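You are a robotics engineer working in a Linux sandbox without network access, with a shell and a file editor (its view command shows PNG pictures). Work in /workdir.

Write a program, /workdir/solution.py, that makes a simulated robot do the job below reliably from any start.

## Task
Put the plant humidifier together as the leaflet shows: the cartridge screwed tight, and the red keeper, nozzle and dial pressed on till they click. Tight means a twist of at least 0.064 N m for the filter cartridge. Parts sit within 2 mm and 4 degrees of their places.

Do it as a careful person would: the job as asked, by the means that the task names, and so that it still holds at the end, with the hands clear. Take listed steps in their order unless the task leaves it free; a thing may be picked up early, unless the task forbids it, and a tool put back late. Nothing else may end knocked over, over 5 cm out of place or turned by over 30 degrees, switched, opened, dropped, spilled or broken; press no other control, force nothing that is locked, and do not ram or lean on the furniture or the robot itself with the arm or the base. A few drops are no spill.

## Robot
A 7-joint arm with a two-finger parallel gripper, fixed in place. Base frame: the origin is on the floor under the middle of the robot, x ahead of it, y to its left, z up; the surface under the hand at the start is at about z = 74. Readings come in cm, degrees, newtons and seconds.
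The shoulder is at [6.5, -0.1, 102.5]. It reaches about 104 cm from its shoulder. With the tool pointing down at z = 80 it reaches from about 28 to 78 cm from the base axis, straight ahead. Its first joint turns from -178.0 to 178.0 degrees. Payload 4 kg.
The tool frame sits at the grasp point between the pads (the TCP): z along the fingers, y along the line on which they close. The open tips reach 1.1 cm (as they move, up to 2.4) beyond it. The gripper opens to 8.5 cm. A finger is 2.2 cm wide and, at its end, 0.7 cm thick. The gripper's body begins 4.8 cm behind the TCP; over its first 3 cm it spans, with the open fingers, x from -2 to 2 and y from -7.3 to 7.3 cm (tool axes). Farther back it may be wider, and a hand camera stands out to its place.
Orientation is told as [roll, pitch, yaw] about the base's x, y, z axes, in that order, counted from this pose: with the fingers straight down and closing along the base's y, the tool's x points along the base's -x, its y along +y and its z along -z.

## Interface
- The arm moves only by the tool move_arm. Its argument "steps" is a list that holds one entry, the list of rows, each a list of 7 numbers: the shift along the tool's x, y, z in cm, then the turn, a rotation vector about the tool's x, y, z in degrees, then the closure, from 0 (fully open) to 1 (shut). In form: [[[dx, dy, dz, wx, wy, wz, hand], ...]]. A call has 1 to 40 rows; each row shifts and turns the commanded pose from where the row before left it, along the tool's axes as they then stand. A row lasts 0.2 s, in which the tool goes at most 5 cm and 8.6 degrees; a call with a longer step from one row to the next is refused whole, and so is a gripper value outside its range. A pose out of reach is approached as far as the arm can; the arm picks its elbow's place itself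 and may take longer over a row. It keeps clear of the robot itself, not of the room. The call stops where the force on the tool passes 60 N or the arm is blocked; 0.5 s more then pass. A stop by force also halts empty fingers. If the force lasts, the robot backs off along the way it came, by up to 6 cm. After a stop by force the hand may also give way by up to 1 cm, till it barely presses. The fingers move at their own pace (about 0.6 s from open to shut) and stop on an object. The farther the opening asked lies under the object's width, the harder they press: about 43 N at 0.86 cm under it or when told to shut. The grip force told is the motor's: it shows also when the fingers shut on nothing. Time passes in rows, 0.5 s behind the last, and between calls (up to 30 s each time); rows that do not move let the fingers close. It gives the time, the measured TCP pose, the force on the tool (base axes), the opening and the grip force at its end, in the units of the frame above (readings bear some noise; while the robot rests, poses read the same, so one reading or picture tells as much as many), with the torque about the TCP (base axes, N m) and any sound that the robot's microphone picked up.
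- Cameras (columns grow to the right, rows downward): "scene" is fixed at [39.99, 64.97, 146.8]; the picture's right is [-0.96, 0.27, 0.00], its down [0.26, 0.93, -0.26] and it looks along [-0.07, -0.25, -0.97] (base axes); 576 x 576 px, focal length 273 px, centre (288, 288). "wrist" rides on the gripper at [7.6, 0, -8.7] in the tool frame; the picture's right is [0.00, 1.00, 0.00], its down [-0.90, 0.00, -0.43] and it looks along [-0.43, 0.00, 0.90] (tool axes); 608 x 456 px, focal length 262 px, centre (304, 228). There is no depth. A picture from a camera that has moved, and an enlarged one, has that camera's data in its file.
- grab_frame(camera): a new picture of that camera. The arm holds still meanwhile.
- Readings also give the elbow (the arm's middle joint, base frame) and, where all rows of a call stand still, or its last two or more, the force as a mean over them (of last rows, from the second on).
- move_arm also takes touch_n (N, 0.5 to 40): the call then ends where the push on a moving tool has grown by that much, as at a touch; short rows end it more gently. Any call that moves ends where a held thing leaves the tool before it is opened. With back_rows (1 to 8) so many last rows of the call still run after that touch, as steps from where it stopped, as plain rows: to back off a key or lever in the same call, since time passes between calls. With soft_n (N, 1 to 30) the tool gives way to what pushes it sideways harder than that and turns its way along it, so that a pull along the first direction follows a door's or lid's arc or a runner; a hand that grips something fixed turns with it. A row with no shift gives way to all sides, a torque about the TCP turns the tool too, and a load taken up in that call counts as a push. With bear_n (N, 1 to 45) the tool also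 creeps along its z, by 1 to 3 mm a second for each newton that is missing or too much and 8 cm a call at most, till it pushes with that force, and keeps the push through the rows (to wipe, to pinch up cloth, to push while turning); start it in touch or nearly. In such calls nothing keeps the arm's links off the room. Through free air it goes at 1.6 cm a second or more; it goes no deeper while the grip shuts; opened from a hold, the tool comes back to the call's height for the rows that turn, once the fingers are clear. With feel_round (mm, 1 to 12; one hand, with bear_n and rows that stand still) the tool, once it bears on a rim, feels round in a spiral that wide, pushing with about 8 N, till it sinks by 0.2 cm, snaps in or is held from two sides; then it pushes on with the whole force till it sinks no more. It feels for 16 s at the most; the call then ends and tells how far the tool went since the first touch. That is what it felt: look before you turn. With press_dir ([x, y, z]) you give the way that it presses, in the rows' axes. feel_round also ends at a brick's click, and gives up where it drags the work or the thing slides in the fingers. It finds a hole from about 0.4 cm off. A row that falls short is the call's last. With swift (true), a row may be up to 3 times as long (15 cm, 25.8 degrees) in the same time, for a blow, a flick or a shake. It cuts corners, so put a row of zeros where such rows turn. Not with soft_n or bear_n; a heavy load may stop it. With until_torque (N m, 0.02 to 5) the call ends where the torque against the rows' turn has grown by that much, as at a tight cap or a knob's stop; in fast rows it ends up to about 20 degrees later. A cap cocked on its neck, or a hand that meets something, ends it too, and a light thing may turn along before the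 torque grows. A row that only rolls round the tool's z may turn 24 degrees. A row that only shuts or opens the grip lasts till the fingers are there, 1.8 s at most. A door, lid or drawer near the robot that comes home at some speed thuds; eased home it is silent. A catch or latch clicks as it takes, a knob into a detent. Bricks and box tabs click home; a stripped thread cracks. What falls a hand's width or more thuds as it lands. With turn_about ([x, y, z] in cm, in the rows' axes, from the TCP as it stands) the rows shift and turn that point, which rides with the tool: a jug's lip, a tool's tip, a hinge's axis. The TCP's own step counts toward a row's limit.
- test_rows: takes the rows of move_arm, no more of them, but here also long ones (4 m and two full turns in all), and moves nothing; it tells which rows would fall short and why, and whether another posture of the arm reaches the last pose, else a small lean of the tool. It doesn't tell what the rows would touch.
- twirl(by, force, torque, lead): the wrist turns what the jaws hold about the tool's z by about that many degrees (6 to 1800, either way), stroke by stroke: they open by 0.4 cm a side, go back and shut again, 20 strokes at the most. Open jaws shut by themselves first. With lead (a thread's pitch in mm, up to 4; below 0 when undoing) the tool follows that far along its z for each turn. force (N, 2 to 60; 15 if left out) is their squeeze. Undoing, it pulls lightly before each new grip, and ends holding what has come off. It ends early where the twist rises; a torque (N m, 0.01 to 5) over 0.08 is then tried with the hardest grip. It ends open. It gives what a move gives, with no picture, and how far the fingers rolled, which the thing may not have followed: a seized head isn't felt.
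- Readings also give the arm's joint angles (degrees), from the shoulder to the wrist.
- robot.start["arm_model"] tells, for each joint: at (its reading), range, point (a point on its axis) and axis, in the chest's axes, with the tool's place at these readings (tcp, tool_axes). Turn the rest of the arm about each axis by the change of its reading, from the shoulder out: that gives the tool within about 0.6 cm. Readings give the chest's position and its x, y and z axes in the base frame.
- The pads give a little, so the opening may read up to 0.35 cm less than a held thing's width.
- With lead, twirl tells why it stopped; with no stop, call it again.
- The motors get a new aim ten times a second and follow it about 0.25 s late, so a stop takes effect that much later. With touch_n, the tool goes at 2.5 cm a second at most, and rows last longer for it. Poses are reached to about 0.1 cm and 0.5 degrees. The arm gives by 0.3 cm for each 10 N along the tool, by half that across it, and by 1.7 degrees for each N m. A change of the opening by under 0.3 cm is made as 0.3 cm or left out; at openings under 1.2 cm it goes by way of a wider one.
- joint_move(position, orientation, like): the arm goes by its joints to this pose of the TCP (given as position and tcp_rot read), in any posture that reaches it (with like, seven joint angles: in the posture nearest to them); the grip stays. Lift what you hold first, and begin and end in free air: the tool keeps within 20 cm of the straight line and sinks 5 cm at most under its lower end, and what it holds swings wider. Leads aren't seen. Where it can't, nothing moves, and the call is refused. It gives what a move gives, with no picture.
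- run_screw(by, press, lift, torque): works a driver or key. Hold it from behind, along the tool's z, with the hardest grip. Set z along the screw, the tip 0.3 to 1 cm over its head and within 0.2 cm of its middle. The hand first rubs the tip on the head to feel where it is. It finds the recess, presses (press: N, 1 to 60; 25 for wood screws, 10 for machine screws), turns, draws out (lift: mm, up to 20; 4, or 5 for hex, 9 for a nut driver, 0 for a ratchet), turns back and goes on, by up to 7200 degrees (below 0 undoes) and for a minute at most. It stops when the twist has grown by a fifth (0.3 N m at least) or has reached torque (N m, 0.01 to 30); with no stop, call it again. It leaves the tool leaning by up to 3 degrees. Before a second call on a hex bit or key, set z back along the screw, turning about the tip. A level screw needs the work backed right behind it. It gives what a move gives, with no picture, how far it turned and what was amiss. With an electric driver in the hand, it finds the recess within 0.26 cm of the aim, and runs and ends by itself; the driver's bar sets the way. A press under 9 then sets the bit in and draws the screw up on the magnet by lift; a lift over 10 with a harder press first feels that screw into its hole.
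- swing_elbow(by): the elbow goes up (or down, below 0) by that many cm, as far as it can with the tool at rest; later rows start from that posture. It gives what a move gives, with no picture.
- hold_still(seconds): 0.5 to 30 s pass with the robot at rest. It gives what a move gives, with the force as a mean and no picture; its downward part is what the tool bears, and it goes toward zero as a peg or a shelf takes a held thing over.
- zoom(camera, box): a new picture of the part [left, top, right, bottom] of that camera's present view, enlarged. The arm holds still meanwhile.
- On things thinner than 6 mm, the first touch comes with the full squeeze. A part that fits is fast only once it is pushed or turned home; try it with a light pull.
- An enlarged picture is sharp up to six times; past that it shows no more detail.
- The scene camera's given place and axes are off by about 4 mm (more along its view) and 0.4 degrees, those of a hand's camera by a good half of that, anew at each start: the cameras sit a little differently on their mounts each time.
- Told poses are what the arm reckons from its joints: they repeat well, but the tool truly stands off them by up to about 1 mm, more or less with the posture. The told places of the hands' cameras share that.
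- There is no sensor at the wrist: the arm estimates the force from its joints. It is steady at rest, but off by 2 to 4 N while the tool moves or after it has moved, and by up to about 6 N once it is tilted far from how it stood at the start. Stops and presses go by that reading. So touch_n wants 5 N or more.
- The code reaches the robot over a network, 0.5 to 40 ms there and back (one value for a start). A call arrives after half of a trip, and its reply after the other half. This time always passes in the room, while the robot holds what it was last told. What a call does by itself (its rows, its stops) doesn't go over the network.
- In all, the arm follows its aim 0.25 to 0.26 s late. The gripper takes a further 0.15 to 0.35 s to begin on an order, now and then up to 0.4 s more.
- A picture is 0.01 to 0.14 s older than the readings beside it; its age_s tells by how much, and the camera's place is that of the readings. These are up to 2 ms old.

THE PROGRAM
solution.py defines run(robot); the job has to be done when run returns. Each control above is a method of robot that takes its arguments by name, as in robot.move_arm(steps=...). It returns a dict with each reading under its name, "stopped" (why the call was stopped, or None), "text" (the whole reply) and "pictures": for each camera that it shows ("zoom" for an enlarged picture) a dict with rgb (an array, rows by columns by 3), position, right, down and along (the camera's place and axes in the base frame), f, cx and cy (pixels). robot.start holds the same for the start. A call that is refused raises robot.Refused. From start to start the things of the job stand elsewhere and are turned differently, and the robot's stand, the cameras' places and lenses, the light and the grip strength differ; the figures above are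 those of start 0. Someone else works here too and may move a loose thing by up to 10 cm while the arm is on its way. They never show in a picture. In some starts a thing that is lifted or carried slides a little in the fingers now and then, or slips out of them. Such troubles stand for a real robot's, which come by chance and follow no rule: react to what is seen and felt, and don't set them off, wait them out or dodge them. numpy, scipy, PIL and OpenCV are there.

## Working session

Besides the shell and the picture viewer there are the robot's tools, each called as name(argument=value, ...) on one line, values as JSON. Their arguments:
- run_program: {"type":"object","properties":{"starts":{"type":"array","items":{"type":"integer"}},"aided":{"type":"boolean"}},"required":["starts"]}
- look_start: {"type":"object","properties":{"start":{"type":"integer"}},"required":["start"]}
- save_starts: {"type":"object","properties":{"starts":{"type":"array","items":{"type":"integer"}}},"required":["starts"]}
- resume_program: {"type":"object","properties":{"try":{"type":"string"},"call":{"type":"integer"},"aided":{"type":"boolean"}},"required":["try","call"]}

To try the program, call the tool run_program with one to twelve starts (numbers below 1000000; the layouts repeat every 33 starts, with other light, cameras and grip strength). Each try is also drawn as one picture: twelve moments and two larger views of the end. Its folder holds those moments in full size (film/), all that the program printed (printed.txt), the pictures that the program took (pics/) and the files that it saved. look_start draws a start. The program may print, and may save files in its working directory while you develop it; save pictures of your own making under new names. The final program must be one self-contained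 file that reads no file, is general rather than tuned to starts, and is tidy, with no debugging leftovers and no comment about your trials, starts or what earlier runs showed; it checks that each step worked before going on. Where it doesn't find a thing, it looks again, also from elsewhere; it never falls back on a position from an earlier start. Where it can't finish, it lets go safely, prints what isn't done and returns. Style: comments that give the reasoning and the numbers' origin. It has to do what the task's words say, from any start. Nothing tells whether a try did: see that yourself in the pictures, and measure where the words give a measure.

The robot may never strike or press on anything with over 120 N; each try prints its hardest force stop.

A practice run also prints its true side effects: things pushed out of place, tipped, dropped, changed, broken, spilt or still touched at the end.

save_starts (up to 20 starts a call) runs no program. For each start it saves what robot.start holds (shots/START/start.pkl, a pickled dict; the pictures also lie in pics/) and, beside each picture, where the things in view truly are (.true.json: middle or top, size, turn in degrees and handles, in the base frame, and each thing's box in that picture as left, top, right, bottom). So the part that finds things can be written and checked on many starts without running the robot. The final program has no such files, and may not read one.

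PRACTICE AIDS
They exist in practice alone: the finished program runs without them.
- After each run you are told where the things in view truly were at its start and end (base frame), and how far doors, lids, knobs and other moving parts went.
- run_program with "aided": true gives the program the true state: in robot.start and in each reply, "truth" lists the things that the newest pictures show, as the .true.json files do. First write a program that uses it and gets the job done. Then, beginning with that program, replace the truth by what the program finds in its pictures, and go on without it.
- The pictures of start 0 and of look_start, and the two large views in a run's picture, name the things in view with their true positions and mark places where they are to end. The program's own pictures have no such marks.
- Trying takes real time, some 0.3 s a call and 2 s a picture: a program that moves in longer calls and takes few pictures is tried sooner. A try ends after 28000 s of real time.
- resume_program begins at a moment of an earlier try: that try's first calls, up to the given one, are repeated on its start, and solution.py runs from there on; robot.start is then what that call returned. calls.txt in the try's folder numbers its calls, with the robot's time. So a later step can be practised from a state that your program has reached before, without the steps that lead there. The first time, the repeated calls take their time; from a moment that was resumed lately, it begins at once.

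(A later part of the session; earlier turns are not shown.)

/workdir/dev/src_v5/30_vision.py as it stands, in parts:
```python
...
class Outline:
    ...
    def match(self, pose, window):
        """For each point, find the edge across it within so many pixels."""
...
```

View /workdir/v/a.png

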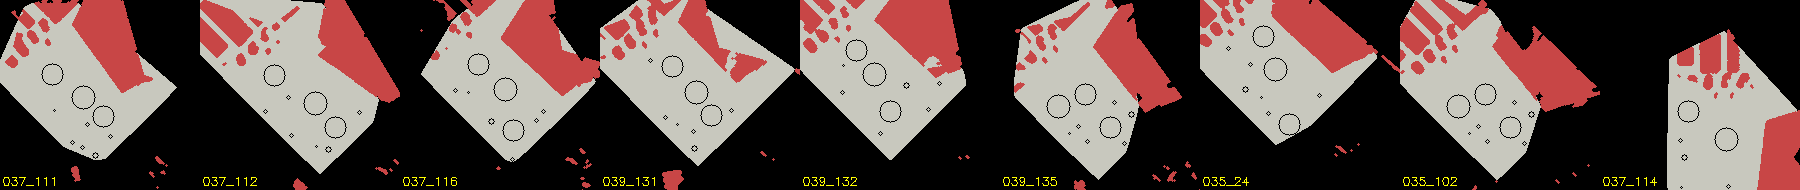

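run_program(starts=[135,143,144,145,146,147,148,149,150,151,152,153], aided=true)

```text
start 135: the program ran to its end; ended at 929 s after 578 calls; force stops 0; side effects: none; picture: runs/040_start135/film.png
truly, at the start (base frame, cm): humidifier base middle [27.7, 38.6, 77.0], turned -134.0 degrees; float ring middle [57.3, 38.7, 74.7], turned 49.0 degrees; humidifier tank middle [42.6, 42.5, 79.0], turned -136.0 degrees; mist pipe middle [62.2, 18.3, 81.5], turned 133.0 degrees; tank lid middle [55.0, 26.4, 75.4], turned -129.0 degrees; filter cartridge middle [39.4, 26.6, 75.3], turned 133.0 degrees; mist nozzle middle [65.9, 32.6, 75.3], turned 42.0 degrees; mist dial middle [43.7, 19.1, 74.9], turned -69.0 degrees; white name label middle [71.4, 4.2, 78.7], turned -45.0 degrees; purple corm cup middle [76.2, -3.4, 77.6], turned -125.0 degrees; purple name label middle [75.7, 8.5, 78.7], turned -45.0 degrees; label holder middle [73.5, 6.4, 75.5], turned -45.0 degrees; white corm cup middle [82.0, -9.2, 77.6], turned 135.0 degrees; white corm cup middle [82.6, 3.0, 77.6], turned 175.0 degrees; purple corm cup middle [88.4, -2.8, 77.6], turned -85.0 degrees
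truly, at the end (base frame, cm): humidifier base middle [27.7, 38.5, 77.0], turned -135.0 degrees; humidifier tank middle [29.4, 36.8, 83.4], turned -129.0 degrees; tank lid middle [29.4, 36.7, 89.1], turned -101.0 degrees; mist nozzle middle [29.4, 36.8, 92.8], turned 88.0 degrees; mist dial middle [23.2, 43.1, 77.8], turned 31.0 degrees; thumb knob middle [22.4, 58.9, 75.3], turned 135.0 degrees; heat sink middle [10.0, 54.9, 75.5], turned 135.0 degrees; heat sink middle [15.5, 60.5, 75.5], turned 135.0 degrees; thumb knob middle [27.7, 64.2, 75.3], turned 135.0 degrees; lamp shade middle [20.8, 66.0, 76.2], turned 135.0 degrees; light module middle [1.7, 54.3, 74.9], turned 135.0 degrees
The humidifier is put together.

start 143: the program ran to its end; ended at 1194 s after 757 calls; force stops 0; side effects: none; picture: runs/040_start143/film.png
truly, at the start (base frame, cm): humidifier base middle [55.2, 46.7, 77.0], turned -34.0 degrees; float ring middle [42.5, 29.3, 74.7], turned 74.0 degrees; humidifier tank middle [36.0, 59.1, 79.0], turned 58.0 degrees; mist pipe middle [67.5, 36.3, 81.5], turned 168.0 degrees; tank lid middle [59.7, 28.7, 75.4], turned -128.0 degrees; float keeper middle [48.8, 33.0, 74.7], turned 21.0 degrees; filter cartridge middle [44.0, 36.4, 75.3], turned -46.0 degrees; mist nozzle middle [69.8, 45.2, 75.3], turned -149.0 degrees; mist dial middle [35.1, 34.0, 74.9], turned -2.0 degrees; white name label middle [75.0, 14.8, 78.7], turned -45.0 degrees
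truly, at the end (base frame, cm): humidifier base middle [34.4, 44.2, 77.0], turned -84.0 degrees; humidifier tank middle [36.8, 44.4, 83.4], turned 51.0 degrees; mist pipe middle [36.8, 44.5, 84.9], turned -156.0 degrees; tank lid middle [36.8, 44.4, 89.1], turned -99.0 degrees; mist nozzle middle [36.8, 44.5, 92.8], turned -122.0 degrees; mist dial middle [28.0, 43.6, 77.8], turned -152.0 degrees; heat sink middle [13.5, 65.5, 75.5], turned 135.0 degrees; light module middle [5.2, 64.9, 74.9], turned 135.0 degrees; thumb knob middle [26.0, 69.5, 75.3], turned 135.0 degrees; heat sink middle [19.0, 71.1, 75.5], turned 135.0 degrees
At the keeper: the keeper slipped out of the fingers.
The humidifier is put together.

start 144: the program ran to its end; ended at 1072 s after 684 calls; force stops 0; side effects: none; picture: runs/040_start144/film.png
truly, at the start (base frame, cm): humidifier base middle [40.0, 39.3, 77.0], turned -40.0 degrees; float ring middle [43.9, 27.5, 74.7], turned 135.0 degrees; humidifier tank middle [26.4, 52.9, 79.0], turned 160.0 degrees; mist pipe middle [55.3, 21.5, 81.5], turned 157.0 degrees; tank lid middle [51.6, 31.6, 75.4], turned 135.0 degrees; float keeper middle [27.2, 34.8, 74.7], turned -112.0 degrees; filter cartridge middle [36.2, 18.7, 75.3], turned -18.0 degrees; mist nozzle middle [47.6, 12.0, 75.3], turned -158.0 degrees; mist dial middle [41.1, 16.1, 74.9], turned -163.0 degrees; white name label middle [67.9, 7.8, 78.7], turned -45.0 degrees; purple name label middle [72.1, 12.0, 78.7], turned -45.0 degrees; purple corm cup middle [72.7, 0.1, 77.6], turned -125.0 degrees; label holder middle [70.0, 9.9, 75.5], turned -45.0 degrees
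truly, at the end (base frame, cm): humidifier base middle [38.7, 42.9, 77.0], turned -89.0 degrees; humidifier tank middle [41.2, 42.9, 83.4], turned 144.0 degrees; mist pipe middle [41.1, 42.9, 84.9], turned -174.0 degrees; tank lid middle [41.2, 42.9, 89.1], turned 152.0 degrees; mist nozzle middle [41.1, 42.9, 92.8], turned -120.0 degrees; mist dial middle [32.3, 42.7, 77.8], turned -40.0 degrees; heat sink middle [6.4, 58.5, 75.5], turned 135.0 degrees; thumb knob middle [18.9, 62.4, 75.3], turned 135.0 degrees; heat sink middle [12.0, 64.0, 75.5], turned 135.0 degrees; light module middle [-1.8, 57.8, 74.9], turned 135.0 degrees; thumb knob middle [24.2, 67.7, 75.3], turned 135.0 degrees; lamp shade middle [17.3, 69.6, 76.2], turned 135.0 degrees
At the tank: the tank has been moved.
At the nozzle: the nozzle slipped out of the fingers.
The humidifier is put together.

start 145: the program ran to its end; ended at 867 s after 531 calls; force stops 0; side effects: none; picture: runs/040_start145/film.png
truly, at the start (base frame, cm): humidifier base middle [55.7, 37.1, 77.0], turned -57.0 degrees; float ring middle [45.8, 22.0, 74.7], turned 175.0 degrees; humidifier tank middle [37.0, 52.2, 79.0], turned -116.0 degrees; mist pipe middle [79.6, 33.8, 81.5], turned 151.0 degrees; tank lid middle [67.8, 26.3, 75.4], turned 133.0 degrees; filter cartridge middle [32.8, 34.1, 75.3], turned -134.0 degrees; mist nozzle middle [64.3, 15.0, 75.3], turned -150.0 degrees; mist dial middle [44.4, 41.4, 74.9], turned 32.0 degrees; light module middle [12.3, 57.8, 74.9], turned 135.0 degrees; heat sink middle [20.6, 58.5, 75.5], turned 135.0 degrees; heat sink middle [26.1, 64.0, 75.5], turned 135.0 degrees; pot saucer middle [4.6, 69.6, 75.7], turned -45.0 degrees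; lamp shade middle [31.4, 69.6, 76.2], turned 135.0 degrees; lamp base middle [13.1, 78.1, 75.9], turned -45.0 degrees; lamp shade middle [36.8, 75.0, 76.2], turned 135.0 degrees
truly, at the end (base frame, cm): humidifier base middle [55.8, 37.3, 77.0], turned -63.0 degrees; humidifier tank middle [58.0, 38.4, 83.4], turned -138.0 degrees; mist pipe middle [57.9, 38.4, 84.9], turned 131.0 degrees; tank lid middle [58.0, 38.5, 89.1], turned 144.0 degrees; mist nozzle middle [58.0, 38.4, 92.8], turned -131.0 degrees; mist dial middle [50.1, 34.4, 77.8], turned 98.0 degrees; heat sink middle [20.6, 58.5, 75.5], turned 135.0 degrees; thumb knob middle [33.0, 62.4, 75.3], turned 135.0 degrees; light module middle [12.3, 57.8, 74.9], turned 135.0 degrees; heat sink middle [26.1, 64.0, 75.5], turned 135.0 degrees
The humidifier is put together.

start 146: the program ran to its end; ended at 853 s after 518 calls; force stops 0; side effects: none; picture: runs/040_start146/film.png
truly, at the start (base frame, cm): humidifier base middle [33.0, 44.6, 77.0], turned -43.0 degrees; float ring middle [51.1, 46.4, 74.7], turned 54.0 degrees; humidifier tank middle [19.6, 54.1, 79.0], turned -83.0 degrees; mist pipe middle [58.9, 41.3, 81.5], turned 164.0 degrees; tank lid middle [47.2, 30.4, 75.4], turned 131.0 degrees; float keeper middle [37.1, 33.8, 74.7], turned -14.0 degrees; filter cartridge middle [25.9, 27.9, 75.3], turned -168.0 degrees; mist nozzle middle [37.8, 22.8, 75.3], turned 23.0 degrees; mist dial middle [48.0, 57.1, 74.9], turned 145.0 degrees; white name label middle [60.8, 14.8, 78.7], turned -45.0 degrees; purple name label middle [65.1, 19.1, 78.7], turned -45.0 degrees; label holder middle [62.9, 17.0, 75.5], turned -45.0 degrees; purple corm cup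 middle [65.6, 7.2, 77.6], turned -125.0 degrees; white corm cup middle [72.0, 13.6, 77.6], turned 175.0 degrees; white corm cup middle [71.4, 1.4, 77.6], turned 135.0 degrees; purple corm cup middle [78.3, 19.9, 77.6], turned -45.0 degrees
truly, at the end (base frame, cm): humidifier base middle [33.3, 44.4, 77.0], turned -45.0 degrees; humidifier tank middle [34.9, 46.0, 83.4], turned -100.0 degrees; mist pipe middle [35.0, 46.0, 84.9], turned -175.0 degrees; tank lid middle [34.9, 46.0, 89.1], turned 158.0 degrees; mist nozzle middle [34.9, 46.0, 92.8], turned 46.0 degrees; mist dial middle [28.7, 39.9, 77.8], turned 106.0 degrees; heat sink middle [-0.6, 65.5, 75.5], turned 135.0 degrees; thumb knob middle [11.8, 69.5, 75.3], turned 135.0 degrees; heat sink middle [4.9, 71.1, 75.5], turned 135.0 degrees
The humidifier is put together.

start 147: the program ran to its end; ended at 969 s after 606 calls; force stops 0; side effects: none; picture: runs/040_start147/film.png
truly, at the start (base frame, cm): humidifier base middle [62.6, 22.5, 77.0], turned -169.0 degrees; float ring middle [39.4, -13.3, 74.7], turned 173.0 degrees; humidifier tank middle [44.1, 34.3, 79.0], turned 126.0 degrees; mist pipe middle [64.4, -3.4, 81.5], turned 94.0 degrees; tank lid middle [50.3, -10.9, 75.4], turned 107.0 degrees; float keeper middle [40.7, -4.0, 74.7], turned 93.0 degrees; filter cartridge middle [40.0, 19.5, 75.3], turned 39.0 degrees; mist nozzle middle [42.1, 11.4, 75.3], turned 148.0 degrees; mist dial middle [61.3, -8.4, 74.9], turned 65.0 degrees; heat sink middle [45.9, 46.8, 75.5], turned 90.0 degrees; light module middle [39.6, 52.2, 74.9], turned 90.0 degrees; heat sink middle [53.7, 46.8, 75.5], turned 90.0 degrees; thumb knob middle [57.5, 40.8, 75.3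], turned 90.0 degrees; lamp shade middle [61.4, 47.0, 76.2], turned 90.0 degrees
truly, at the end (base frame, cm): humidifier base middle [55.3, 15.7, 77.0], turned -172.0 degrees; humidifier tank middle [55.6, 13.4, 83.4], turned 99.0 degrees; mist pipe middle [55.6, 13.3, 84.9], turned 113.0 degrees; tank lid middle [55.6, 13.4, 89.1], turned 137.0 degrees; mist nozzle middle [55.6, 13.3, 92.8], turned 100.0 degrees; mist dial middle [54.3, 22.1, 77.8], turned 143.0 degrees; heat sink middle [45.9, 46.8, 75.5], turned 90.0 degrees; thumb knob middle [57.5, 40.8, 75.3], turned 90.0 degrees; heat sink middle [53.7, 46.8, 75.5], turned 90.0 degrees; light module middle [39.6, 52.2, 74.9], turned 90.0 degrees; thumb knob middle [65.0, 40.8, 75.3], turned 90.0 degrees; lamp shade middle [61.4, 47.0, 76.2], turned 90.0 degrees
At the float ring: the base is not where it was.
The humidifier is put together.

start 148: the program ran to its end; ended at 931 s after 596 calls; force stops 0; side effects: none; picture: runs/040_start148/film.png
truly, at the start (base frame, cm): humidifier base middle [42.0, 43.2, 77.0], turned 136.0 degrees; float ring middle [28.8, 54.5, 74.7], turned -64.0 degrees; humidifier tank middle [35.1, 63.1, 79.0], turned 49.0 degrees; mist pipe middle [58.0, 46.6, 81.5], turned 132.0 degrees; tank lid middle [54.2, 34.2, 75.4], turned 112.0 degrees; float keeper middle [40.0, 29.3, 74.7], turned 8.0 degrees; filter cartridge middle [23.3, 45.7, 75.3], turned -142.0 degrees; mist nozzle middle [46.6, 26.2, 75.3], turned 44.0 degrees; mist dial middle [55.2, 51.5, 74.9], turned 168.0 degrees; white name label middle [71.4, 18.4, 78.7], turned -45.0 degrees; purple name label middle [75.7, 22.6, 78.7], turned -45.0 degrees; label holder middle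 [73.5, 20.5, 75.5], turned -45.0 degrees; purple corm cup middle [76.2, 10.7, 77.6], turned -125.0 degrees
truly, at the end (base frame, cm): humidifier base middle [38.1, 41.4, 77.0], turned -89.0 degrees; humidifier tank middle [40.5, 41.4, 83.4], turned 35.0 degrees; mist pipe middle [40.5, 41.4, 84.9], turned 142.0 degrees; tank lid middle [40.4, 41.4, 89.1], turned 126.0 degrees; mist nozzle middle [40.5, 41.4, 92.8], turned 61.0 degrees; mist dial middle [31.7, 41.2, 77.8], turned 89.0 degrees; heat sink middle [10.0, 69.1, 75.5], turned 135.0 degrees
The humidifier is put together.

start 149: the program ran to its end; ended at 871 s after 533 calls; force stops 0; side effects: none; picture: runs/040_start149/film.png
truly, at the start (base frame, cm): humidifier base middle [51.4, 43.4, 77.0], turned -38.0 degrees; float ring middle [56.0, 10.4, 74.7], turned -51.0 degrees; humidifier tank middle [39.1, 57.5, 79.0], turned 152.0 degrees; mist pipe middle [71.7, 34.2, 81.5], turned 144.0 degrees; tank lid middle [56.6, 24.9, 75.4], turned 40.0 degrees; float keeper middle [34.2, 43.6, 74.7], turned -163.0 degrees; filter cartridge middle [27.6, 44.5, 75.3], turned -158.0 degrees; mist nozzle middle [45.7, 29.2, 75.3], turned -102.0 degrees; mist dial middle [68.1, 29.9, 74.9], turned 152.0 degrees; heat sink middle [17.0, 62.0, 75.5], turned 135.0 degrees; light module middle [8.8, 61.4, 74.9], turned 135.0 degrees; heat sink middle [22.6, 67.5, 75.5], turned 135.0 degrees; thumb knob middle [29.5, 66.0, 75.3], turned 135.0 degrees; lamp shade middle [27.9, 73.1, 76.2], turned 135.0 degrees; pot saucer middle [1.1, 73.2, 75.7], turned -45.0 degrees
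truly, at the end (base frame, cm): humidifier base middle [51.5, 43.9, 77.0], turned -49.0 degrees; humidifier tank middle [53.2, 45.5, 83.4], turned 135.0 degrees; mist pipe middle [53.2, 45.5, 84.9], turned 160.0 degrees; tank lid middle [53.2, 45.5, 89.1], turned 56.0 degrees; mist nozzle middle [53.2, 45.5, 92.8], turned -96.0 degrees; mist dial middle [46.6, 39.7, 77.8], turned 124.0 degrees; heat sink middle [17.0, 62.0, 75.5], turned 135.0 degrees; thumb knob middle [29.5, 66.0, 75.3], turned 135.0 degrees; light module middle [8.8, 61.4, 74.9], turned 135.0 degrees; heat sink middle [22.6, 67.5, 75.5], turned 135.0 degrees
The humidifier is put together.

start 150: the program ran to its end; ended at 976 s after 623 calls; force stops 0; side effects: none; picture: runs/040_start150/film.png
truly, at the start (base frame, cm): humidifier base middle [42.1, 37.6, 77.0], turned -42.0 degrees; float ring middle [47.3, 26.6, 74.7], turned 48.0 degrees; humidifier tank middle [32.5, 57.2, 79.0], turned -46.0 degrees; mist pipe middle [66.4, 39.8, 81.5], turned 170.0 degrees; tank lid middle [56.2, 30.1, 75.4], turned 130.0 degrees; float keeper middle [34.4, 28.7, 74.7], turned -34.0 degrees; filter cartridge middle [25.0, 40.2, 75.3], turned 69.0 degrees; mist nozzle middle [49.4, 18.2, 75.3], turned 90.0 degrees; mist dial middle [57.1, 51.2, 74.9], turned 9.0 degrees; white name label middle [71.4, 11.3, 78.7], turned -45.0 degrees
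truly, at the end (base frame, cm): humidifier base middle [44.8, 42.2, 77.0], turned -47.0 degrees; humidifier tank middle [46.5, 43.9, 83.4], turned -64.0 degrees; mist pipe middle [46.5, 43.9, 84.9], turned -176.0 degrees; tank lid middle [46.5, 43.9, 89.1], turned 148.0 degrees; mist nozzle middle [46.5, 43.9, 92.8], turned 126.0 degrees; mist dial middle [40.1, 37.9, 77.8], turned -63.0 degrees; heat sink middle [10.0, 62.0, 75.5], turned 135.0 degrees; thumb knob middle [22.4, 66.0, 75.3], turned 135.0 degrees; heat sink middle [15.5, 67.5, 75.5], turned 135.0 degrees; light module middle [1.7, 61.4, 74.9], turned 135.0 degrees
At the float ring: the base is not where it was.
The humidifier is put together.

start 151: the program ran to its end; ended at 1167 s after 740 calls; force stops 0; side effects: none; picture: runs/040_start151/film.png
truly, at the start (base frame, cm): humidifier base middle [51.7, 49.4, 77.0], turned -27.0 degrees; float ring middle [29.1, 55.5, 74.7], turned 96.0 degrees; humidifier tank middle [40.5, 66.4, 79.0], turned 9.0 degrees; mist pipe middle [73.8, 42.7, 81.5], turned 125.0 degrees; tank lid middle [61.9, 36.9, 75.4], turned -142.0 degrees; float keeper middle [30.8, 46.6, 74.7], turned 74.0 degrees; filter cartridge middle [36.2, 43.3, 75.3], turned -96.0 degrees; mist nozzle middle [49.3, 27.7, 75.3], turned 55.0 degrees; mist dial middle [39.3, 36.5, 74.9], turned 86.0 degrees; light module middle [8.8, 68.4, 74.9], turned 135.0 degrees
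truly, at the end (base frame, cm): humidifier base middle [47.5, 43.1, 77.0], turned 2.0 degrees; humidifier tank middle [47.3, 45.5, 83.4], turned 2.0 degrees; mist pipe middle [47.4, 45.5, 84.9], turned 115.0 degrees; tank lid middle [47.3, 45.5, 89.1], turned -122.0 degrees; mist nozzle middle [47.4, 45.5, 92.8], turned 82.0 degrees; mist dial middle [47.7, 36.7, 77.8], turned -128.0 degrees
At the lid: the lid slipped out of the fingers.
At the nozzle: the nozzle has been moved.
The humidifier is put together.

start 152: the program ran to its end; ended at 914 s after 551 calls; force stops 0; side effects: none; picture: runs/040_start152/film.png
truly, at the start (base frame, cm): humidifier base middle [51.5, 40.0, 77.0], turned -43.0 degrees; float ring middle [75.1, 37.9, 74.7], turned 33.0 degrees; humidifier tank middle [40.7, 55.5, 79.0], turned 34.0 degrees; mist pipe middle [67.5, 39.4, 81.5], turned 107.0 degrees; tank lid middle [59.4, 26.0, 75.4], turned 122.0 degrees; float keeper middle [31.5, 47.2, 74.7], turned 151.0 degrees; filter cartridge middle [55.3, 54.2, 75.3], turned -13.0 degrees; mist nozzle middle [56.4, 12.4, 75.3], turned 133.0 degrees; mist dial middle [52.6, 18.5, 74.9], turned -56.0 degrees; white name label middle [78.5, 11.3, 78.7], turned -45.0 degrees
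truly, at the end (base frame, cm): humidifier base middle [51.5, 39.8, 77.0], turned -45.0 degrees; humidifier tank middle [53.2, 41.5, 83.4], turned 19.0 degrees; mist pipe middle [53.2, 41.5, 84.9], turned 117.0 degrees; tank lid middle [53.2, 41.5, 89.1], turned 138.0 degrees; mist nozzle middle [53.2, 41.5, 92.8], turned 176.0 degrees; mist dial middle [47.0, 35.3, 77.8], turned -171.0 degrees; heat sink middle [17.0, 62.0, 75.5], turned 135.0 degrees; thumb knob middle [29.5, 66.0, 75.3], turned 135.0 degrees; light module middle [8.8, 61.4, 74.9], turned 135.0 degrees
The humidifier is put together.

start 153: the program ran to its end; ended at 992 s after 612 calls; force stops 0; side effects: none; picture: runs/040_start153/film.png
truly, at the start (base frame, cm): humidifier base middle [44.8, 51.3, 77.0], turned 150.0 degrees; float ring middle [47.3, 66.9, 74.7], turned 37.0 degrees; humidifier tank middle [29.6, 63.2, 79.0], turned -42.0 degrees; mist pipe middle [66.6, 40.6, 81.5], turned 118.0 degrees; tank lid middle [52.8, 35.2, 75.4], turned -152.0 degrees; float keeper middle [15.4, 62.8, 74.7], turned 143.0 degrees; filter cartridge middle [40.7, 33.0, 75.3], turned 44.0 degrees; mist nozzle middle [45.9, 25.8, 75.3], turned 62.0 degrees; mist dial middle [16.8, 58.5, 74.9], turned -124.0 degrees
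truly, at the end (base frame, cm): humidifier base middle [36.2, 44.6, 77.0], turned -80.0 degrees; humidifier tank middle [38.6, 45.1, 83.4], turned -57.0 degrees; mist pipe middle [38.5, 45.0, 84.9], turned 137.0 degrees; tank lid middle [38.6, 45.0, 89.1], turned -134.0 degrees; mist nozzle middle [38.5, 45.0, 92.8], turned 85.0 degrees; mist dial middle [29.9, 43.5, 77.8], turned 8.0 degrees; heat sink middle [10.0, 69.1, 75.5], turned 135.0 degrees; light module middle [1.7, 68.4, 74.9], turned 135.0 degrees
The humidifier is put together.
```

```bash
cd /workdir && cat dev/lg.sh; grep -h "BUG\|  go \|caught\|felt\|NOT FAST" runs/040*/log.txt | cut -c1-200; echo; grep -h "  way " runs/040*/log.txt | sed 's/.*miss \[//; s/\]//' | awk '{d=sqrt($1*$1+$2*$2+$3*$3); if(d>m)m=d; s+=d; n++} END{print n, s/n, m}'; grep -h "  way \|^ *[0-9]* move" runs/040_start135/log.txt | cut -c1-120; grep -h "heard\|stopped in" runs/040*/log.txt | sed "s/.*\['//" | sed 's/[0-9.]\+/N/g' | cut -c1-110 | sort | uniq -c | sort -rn | head -20; grep -h END runs/040*/log.txt | awk '{printf "%s ", $NF}'; python3 dev/t_slips.py | grep " 040_"
```

```text
#!/bin/bash
# lg.sh dir : log without routine measures
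grep -v "measure #.*sup 0.[5-9].*tilt [0-9]*$\|sup 0.[012].*REJECT\|  cal #" $1/log.txt | sed 's/np.float64//g; s/array//; s/ fill None//; s/  */ /g' | cut -c1-${2:-170}
 442   felt [-0.79 -0.33  0.7 ] [ 4.  -5.6 10.4]
 625   felt [0.36 0.25 0.79] [ 0.1 -1.1  6.9]
 637   caught 1.02

166 0.0658151 0.183848
  61 move float ring 0.37 tilt 0.00 None
  78   way 22 2 top 10 miss [-0.12  0.13 -0.05]
  84   way 3 1 top 10 miss [-0.08 -0.01  0.04]
 117 move keeper 0.34 tilt -10.00 None
 134   way 11 3 top 10 miss [ 0.03  0.01 -0.01]
 140   way 1 2 top 10 miss [ 0.    0.   -0.01]
 187 move cartridge 1.06 tilt -45.00 [42.38 28.96 73.92]
 203   way 1 30 top 4 miss [-0.02  0.04 -0.04]
 228 move cartridge 0.19 tilt 0.00 None
 245   way 13 2 top 12 miss [-0.03 -0.08 -0.01]
 251   way 1 2 top 12 miss [0. 0. 0.]
 286 move tank 0.00 tilt 0.00 None
 347 move pipe 0.20 tilt 0.00 None
 364   way 31 3 top 33 miss [-0.06 -0.1  -0.03]
 372   way 4 2 top 32 miss [-0.03  0.    0.03]
 403 move lid 0.16 tilt 0.00 None
 448 move nozzle 0.35 tilt 10.00 None
 463   way 31 2 top 22 miss [-0.01  0.05  0.01]
 469   way 4 2 top 25 miss [-0.04  0.04  0.04]
 505 move dial 0.46 tilt -15.00 None
 524   way 32 3 top 10 miss [0.13 0.03 0.04]
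 530   way 1 2 top 10 miss [0. 0. 0.]
     36 heard: snap']
      3 stopped in row N: the held thing left the tool; the commanded pose is now the measured one']
83 102 96 71 81 82 80 73 80 93 78 83 keeper      h  7.3 040_start143 (2.7, 0.7, 87)
lid         h  7.7 040_start151 (0.2, 1.4, 0)
nozzle      h  6.1 040_start144 (1.7, 1.3, 0)
```

```bash
cd /workdir && for f in $(grep -l "felt" runs/040*/log.txt); do echo $f; grep -B14 -A14 "felt" $f | sed 's/np.float64//g; s/array//; s/ fill None//; s/  */ /g' | cut -c1-190; done
```

```text
runs/040_start143/log.txt
 397 across 15 [ 39. 43. -26. 84. 21. 58. 28.] off [-15. 3. -26. -1. 21. 3. -16.]
 402 grip #126 cartridge sup 0.81 moved [0. 0.01 0.03] turn 0.4 ERR [ 0.14 -0.13 0.02] ang 0 tilt 0
 403 measure #127 base sup 0.81 fill 0.51/0.00 moved [ 0.04 -0.02 0. ] turn 0.4 ERR [ 0.14 -0.09 -0.01] ang 0 tilt 0
 405 way 1 2 top 12 miss [0. 0. 0.]
 405 across 1 [ 38. 40. -22. 89. 17. 55. 33.] off [-14. 2. -22. -1. 17. 2. -14.]
 410 grip #128 cartridge sup 0.77 moved [0. 0.01 0.01] turn 0.2 ERR [ 0.08 -0.1 0.06] ang 0 tilt 0
 414 above [-0.03 0.02 0.37]
 416 down [-0.05 -0.03 0.69] [-1.8 -0.5 0.5] True
 418 press 10.00 8.60 0.65 [-0.7 -1.4 10.3] False
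 420 press 14.00 8.60 0.65 [ 0.2 -0.2 14.1] False
 434 down [0.02 0.05 0.7 ] [-1.3 0.4 -0.6] True
 436 press 10.00 8.61 0.66 [-0.4 -0.6 10.3] False
 438 press 14.00 8.61 0.66 [-0.1 0.3 13.2] False
 441 < 632.80 [36.26, 41.36, 82.6] [0.4, -0.8, -81.8] F [-0.96, 0.48, 7.62] M [-0.23, -0.5, 0.12] w 2.55 46.10 ['the tool went since the first touch: [-0.77, -0.33, 0.0]']
 442 felt [-0.79 -0.33 0.7 ] [ 4. -5.6 10.4]
 446 down [-0.73 -0.34 0.7 ] [-2.3 -1.8 0.9] True
 448 press 10.00 8.61 0.66 [-1.6 -0.6 9.8] False
 450 press 14.00 8.59 0.64 [-0.6 0.1 14.3] False
 451 > twirl {'by': 360.0, 'lead': 1.5, 'force': 20, 'torque': 0.078}
 451 < 668.00 [36.32, 41.32, 82.48] [0.3, -0.4, 98.6] F [-2.65, 0.9, 1.92] M [0.05, -0.54, 0.19] w 3.81 0.10 ['fingers rolled: 360.0', 'strokes: 3']
 456 > twirl {'by': 360.0, 'lead': 1.5, 'force': 20, 'torque': 0.078}
 456 < 703.80 [37.1, 41.45, 82.14] [0.7, 0.6, 98.6] F [-2.0, 1.69, 0.35] M [-0.19, -0.33, 0.1] w 3.81 0.10 ['fingers rolled: 360.0', 'strokes: 3']
 459 > twirl {'by': 360.0, 'lead': 1.5, 'force': 20, 'torque': 0.078}
 459 < 738.10 [37.0, 41.31, 82.02] [-0.2, 0.0, 98.0] F [-1.92, 1.26, 0.33] M [-0.05, -0.41, 0.12] w 3.81 0.10 ['fingers rolled: 360.0', 'strokes: 3']
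 462 > twirl {'by': 360.0, 'lead': 1.5, 'force': 20, 'torque': 0.078}
 462 < 751.80 [37.12, 41.61, 81.88] [0.1, 0.2, 94.2] F [-1.48, 1.0, 0.86] M [-0.03, -0.3, 0.13] w 3.81 0.00 ['fingers rolled: 1.0', 'strokes: 2', 'stopped: the twist at the wrist rose to the
 463 > twirl {'by': 30.0, 'lead': 1.5, 'force': 30, 'torque': 0.11}
 463 < 764.30 [37.15, 41.6, 81.89] [0.1, 0.2, 87.5] F [-2.97, 1.22, 0.05] M [0.0, -0.46, 0.03] w 3.81 0.10 ['fingers rolled: 2.0', 'strokes: 2', 'stopped: the twist at the wrist rose to the 
 469 DONE cartridge 771.80
runs/040_start151/log.txt
 583 grip #166 nozzle sup 0.81 moved [0.06 0.02 0.01] turn 0.2 ERR [0.01 0.01 0.1 ] ang 0 tilt 0
 584 measure #167 pipe sup 0.86 fill 0.40/0.00 moved [-0.06 -0.13 0. ] turn 0.0 ERR [-0.04 0.09 -0.02] ang 0 tilt 0
 586 way 4 2 top 25 miss [-0.04 0.03 0.01]
 589 grip #168 nozzle sup 0.78 moved [-0. -0. -0.] turn 0.1 ERR [-0.01 0.06 0.16] ang 0 tilt 0
 601 above [-0.02 -0.05 0.39]
 603 down [0.01 0.01 0.93] [-0.5 0.3 2.4] True
 605 press 10.00 21.02 0.79 [0.1 2.1 9. ] False
 607 press 14.00 20.99 0.76 [ 1.3 0.4 11.7] False
 609 press 18.00 20.94 0.71 [ 0.4 -2. 18.2] False
 615 down [-0.02 0.02 0.91] [0.5 0.4 3.8] True
 617 press 10.00 21.05 0.82 [1. 0.4 7. ] False
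 619 press 14.00 20.97 0.74 [ 1.7 1.2 13.1] False
 621 press 18.00 20.94 0.71 [ 1. 0.9 16.4] False
 624 < 1008.80 [47.67, 45.85, 94.99] [0.0, -0.4, -133.1] F [-0.92, 0.09, 8.08] M [-0.21, 0.18, 0.03] w 3.34 43.00 ['the tool went since the first touch: [0.19, 0.15, -0.07]']
 625 felt [0.36 0.25 0.79] [ 0.1 -1.1 6.9]
 629 down [0.43 0.21 0.94] [-1.6 -0.3 2. ] True
 631 press 10.00 21.03 0.80 [ 0.3 -1.1 9. ] False
 633 press 14.00 20.97 0.74 [-0.2 0.7 15.7] False
 635 press 18.00 20.95 0.72 [-0.2 0.4 18.2] False
 637 caught 1.02
 639 peek 4 0 0
 641 way 3 4 top 25 miss [ 0.05 0.04 -0.01]
 644 grip #169 nozzle sup 0.83 moved [-0.01 -0.01 -0.01] turn 0.4 ERR [0.07 0.07 0.15] ang 0 tilt 1
 645 measure #170 pipe sup 0.89 fill 0.35/0.00 moved [ 0.06 -0.01 0. ] turn 0.0 ERR [ 0.02 -0.02 -0.02] ang 0 tilt 0
 647 way 4 2 top 25 miss [-0.04 -0.09 -0. ]
 650 grip #171 nozzle sup 0.81 moved [-0.01 -0.01 -0.01] turn 0.5 ERR [-0.01 0.03 0.11] ang 1 tilt 1
 656 above [-0.05 0.02 0.37]
 658 down [ 0.02 -0. 0.91] [-1.1 0.7 1.1] True
 660 press 10.00 21.01 0.76 [-1.3 -0.3 9.2] False
```

```bash
cd /workdir && sed -n '/^ 656 *above/,/DONE/p' runs/040_start151/log.txt | cut -c1-150; cat > dev/t_enter.py <<'EOF'
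import glob,re,collections
R=collections.defaultdict(list)
for f in sorted(glob.glob('runs/0[34]*/log.txt')):
    name=None; cur=None
    for l in open(f):
        m=re.match(r' *\d+ move (.*?) \d',l)
        if m: name=m.group(1)
        if re.match(r' *\d+ +above',l): cur=[]; R[name].append((f[5:-8].replace('start',''),cur))
        if cur is None: continue
        m=re.match(r' *\d+ +down \[(.*?)\].*(True|False)',l)
        if m: cur.append('d%.2f'%float(m.group(1).split()[2]))
        m=re.match(r' *\d+ +press ([\d.]+) [\d.-]+ ([\d.-]+) .*(True|False)',l)
        if m: cur.append('%.0f:%s%s'%(float(m.group(1)),m.group(2),'!'*(m.group(3)=='True')))
        if 'felt' in l: cur.append('FELT')
        if 'caught' in l: cur.append('CAUGHT')
        if 'DONE' in l or 'TROUBLE' in l or 'NOT FAST' in l: cur.append(l.split()[1]); cur=None
import sys
for n in sys.argv[1:]:
    print(n,len(R[n]))
    def key(r):
        hs=[float(x.split(':')[1].strip('!')) for x in r[1] if re.match(r'1[48]:',x) and x.startswith('14' if n=='cartridge' else '18')]
        ds=[float(x[1:]) for x in r[1] if x.startswith('d')]
        return -(hs[0] if hs else ds[0]-.3 if ds else 0)
    for d,c in sorted(R[n],key=key)[:16]: print('  ',d,' '.join(c))
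    print('  first downs',sorted(float(c[0][1:]) for d,c in R[n] if c and c[0][0]=='d')[::6])
EOF
python3 dev/t_enter.py cartridge nozzle keeper dial | cut -c1-200
```

```text
 656   above [-0.05  0.02  0.37]
 658   down [ 0.02 -0.    0.91] [-1.1  0.7  1.1] True
 660   press 10.00 21.01 0.76 [-1.3 -0.3  9.2] False
 662   press 14.00 20.98 0.73 [-0.5 -0.4 11.9] False
 664   press 18.00 20.93 0.68 [-0.7  1.6 18.5] False
 666   press 22.50 20.92 0.67 [-0.4  1.4 21.1] False
 668   press 27.00 20.75 0.50 [-0.2 -0.9 25.7] False
 669    < 1063.70 [47.11, 45.6, 94.11] [0.2, -0.3, -132.5] F [0.6, -1.2, 25.5] M [-0.08, -0.33, 0.11] w 3.31 43.80 ['heard: snap']
 670   press 31.50 20.13 -0.12 [ 0.1 -1.  24.1] True
 676 DONE nozzle 1074.10
cartridge 85
   040_143 d0.69 10:0.65 14:0.65 d0.70 10:0.66 14:0.66 FELT d0.70 10:0.66 14:0.64 DONE
   040_152 d0.76 10:0.42 DONE
   040_146 d0.75 10:0.44 DONE
   031_42 d0.74 10:0.41 DONE
   031_55 d0.73 10:0.40 DONE
   038_128 d0.73 10:0.39 DONE
   037_117 d0.72 10:0.38 DONE
   031_21 d0.46 DONE
   035_100 d0.46 DONE
   035_105 d0.46 DONE
   037_110 d0.46 DONE
   040_148 d0.46 DONE
   031_45 d0.45 DONE
   035_102 d0.45 DONE
   035_106 d0.45 NOT
   035_26 d0.45 DONE
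  first downs [0.32, 0.37, 0.38, 0.39, 0.4, 0.4, 0.4, 0.41, 0.42, 0.42, 0.43, 0.44, 0.45, 0.69, 0.76]
nozzle 82
   037_113 d0.76 10:0.76 14:0.75 18:0.75 d0.74 10:0.73 14:0.73 18:0.74 FELT d0.71 10:0.73 14:0.73 18:0.49 19:0.39 24:0.37 28:0.35 33:-1.16 NOT
   040_151 d0.93 10:0.79 14:0.76 18:0.71 d0.91 10:0.82 14:0.74 18:0.71 FELT d0.94 10:0.80 14:0.74 18:0.72 CAUGHT
   040_151 d0.91 10:0.76 14:0.73 18:0.68 22:0.67 27:0.50 32:-0.12! DONE
   040_150 d0.95 10:0.61 14:0.55 19:0.52 24:0.35 28:0.31 32:-0.28! DONE
   031_38 d0.93 10:0.64 12:0.60 16:0.55 21:0.42 25:-0.17! DONE
   038_126 d0.91 10:0.67 11:0.63 16:0.60 20:0.57 25:0.44 29:0.36 34:-0.16! DONE
   040_148 d0.91 10:0.61 12:0.58 16:0.55 21:0.42 25:0.39 30:-0.21! DONE
   033_22 d0.90 10:0.64 13:0.61 17:0.53 22:0.42 26:0.37 31:-0.20! DONE
   039_133 d0.90 10:0.67 12:0.63 17:0.62 21:0.59 26:0.44 30:0.38 35:-0.37! DONE
   031_21 d0.89 10:0.65 11:0.61 15:0.48 20:0.35 24:-0.14! DONE
   031_48 d0.89 10:0.64 12:0.61 17:0.58 21:0.45 26:0.39 30:-0.30! DONE
   031_53 d0.89 10:0.64 11:0.61 16:0.57 20:0.55 25:0.42 29:0.37 34:-0.30! DONE
   037_117 d0.89 10:0.61 12:0.58 16:0.55 20:0.42 25:0.39 30:0.34 34:-0.22! DONE
   038_129 d0.89 10:0.62 12:0.58 16:0.57 21:0.43 25:0.33 30:-0.28! DONE
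   037_109 d0.88 10:0.67 12:0.63 17:0.57 21:0.47 26:0.42 30:-0.20! DONE
   037_114 d0.88 10:0.65 12:0.62 16:0.59 21:0.44 26:0.41 30:-0.21! DONE
  first downs [0.74, 0.8, 0.81, 0.82, 0.83, 0.84, 0.85, 0.85, 0.86, 0.87, 0.88, 0.88, 0.89, 0.92]
keeper 83
   031_45 d0.70 10:0.12 10:0.02! DONE
   039_140 d0.68 10:0.12 10:0.01! DONE
   031_38 d0.67 10:0.12 10:0.11 15:0.01! DONE
   032_7 d0.67 10:0.12 10:0.01! DONE
   037_117 d0.67 10:0.10 10:0.09 14:-0.03! DONE
   040_148 d0.67 10:0.12 10:0.10 14:-0.03! DONE
   035_107 d0.66 10:0.10 10:0.03! DONE
   035_30 d0.66 10:0.11 10:0.09 14:0.00! DONE
   037_114 d0.66 10:0.13 10:0.11 14:0.03! DONE
   040_150 d0.66 10:0.14 10:0.07 14:-0.00! DONE
   032_15 d0.65 10:0.07 10:-0.04! DONE
   035_101 d0.65 10:0.14 11:0.04! DONE
   038_124 d0.65 10:0.11 10:0.09 14:-0.00! DONE
   032_1 d0.64 10:0.11 10:0.09 14:-0.02! DONE
   033_22 d0.64 10:0.11 10:0.10 14:-0.02! DONE
   035_100 d0.64 10:-0.01 10:-0.03 14:-0.04 19:-0.22! DONE
  first downs [0.04, 0.09, 0.11, 0.12, 0.13, 0.15, 0.15, 0.16, 0.2, 0.6, 0.63, 0.64, 0.65, 0.67]
dial 76
   039_138 d1.15 10:0.94 14:0.94 18:0.94 FELT d0.31 10:0.07 14:0.02 19:-0.05! DONE
   031_42 d1.04 10:0.38 10:0.07 14:0.06 19:-0.03! DONE
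   039_133 d1.03 10:0.74 14:0.00 10:0.00 14:-0.01 19:-0.02 24:-0.03 28:-0.09! DONE
   035_105 d1.01 10:0.83 14:0.12 10:0.07 14:0.07 19:-0.02! DONE
   030_23 d1.00 10:0.29 10:0.07 14:-0.08! DONE
   032_12 d0.97 10:0.28 10:0.11 14:0.10 19:0.10 24:-0.02! DONE
   032_7 d0.96 10:0.26 10:0.08 14:0.08 19:0.07 24:-0.05! DONE
   039_141 d0.96 10:0.77 14:0.13 10:0.09 14:0.07 19:0.00! DONE
   035_107 d0.95 10:0.20 10:0.07 14:0.05 19:-0.04! DONE
   035_100 d0.94 10:0.27 10:0.12 14:0.12 19:0.08 24:0.07 28:-0.03! DONE
   039_131 d0.94 10:0.76 14:0.09 10:0.07 14:0.07 19:0.10 24:-0.03! DONE
   037_119 d0.93 10:0.21 10:0.07 14:0.06 19:0.05 24:-0.04! DONE
   038_124 d0.93 10:0.78 14:0.12 10:0.10 14:0.09 19:0.08 24:-0.04! DONE
   040_153 d0.93 10:0.19 10:0.09 14:0.08 19:0.07 24:-0.02! DONE
   037_110 d0.92 10:0.38 10:0.08 14:0.06 19:0.05 24:-0.02! DONE
   039_132 d0.91 10:0.19 10:0.09 14:0.08 19:0.08 24:0.07 28:-0.09! DONE
  first downs [0.09, 0.15, 0.17, 0.2, 0.21, 0.23, 0.29, 0.81, 0.83, 0.89, 0.91, 0.94, 1.01]
```

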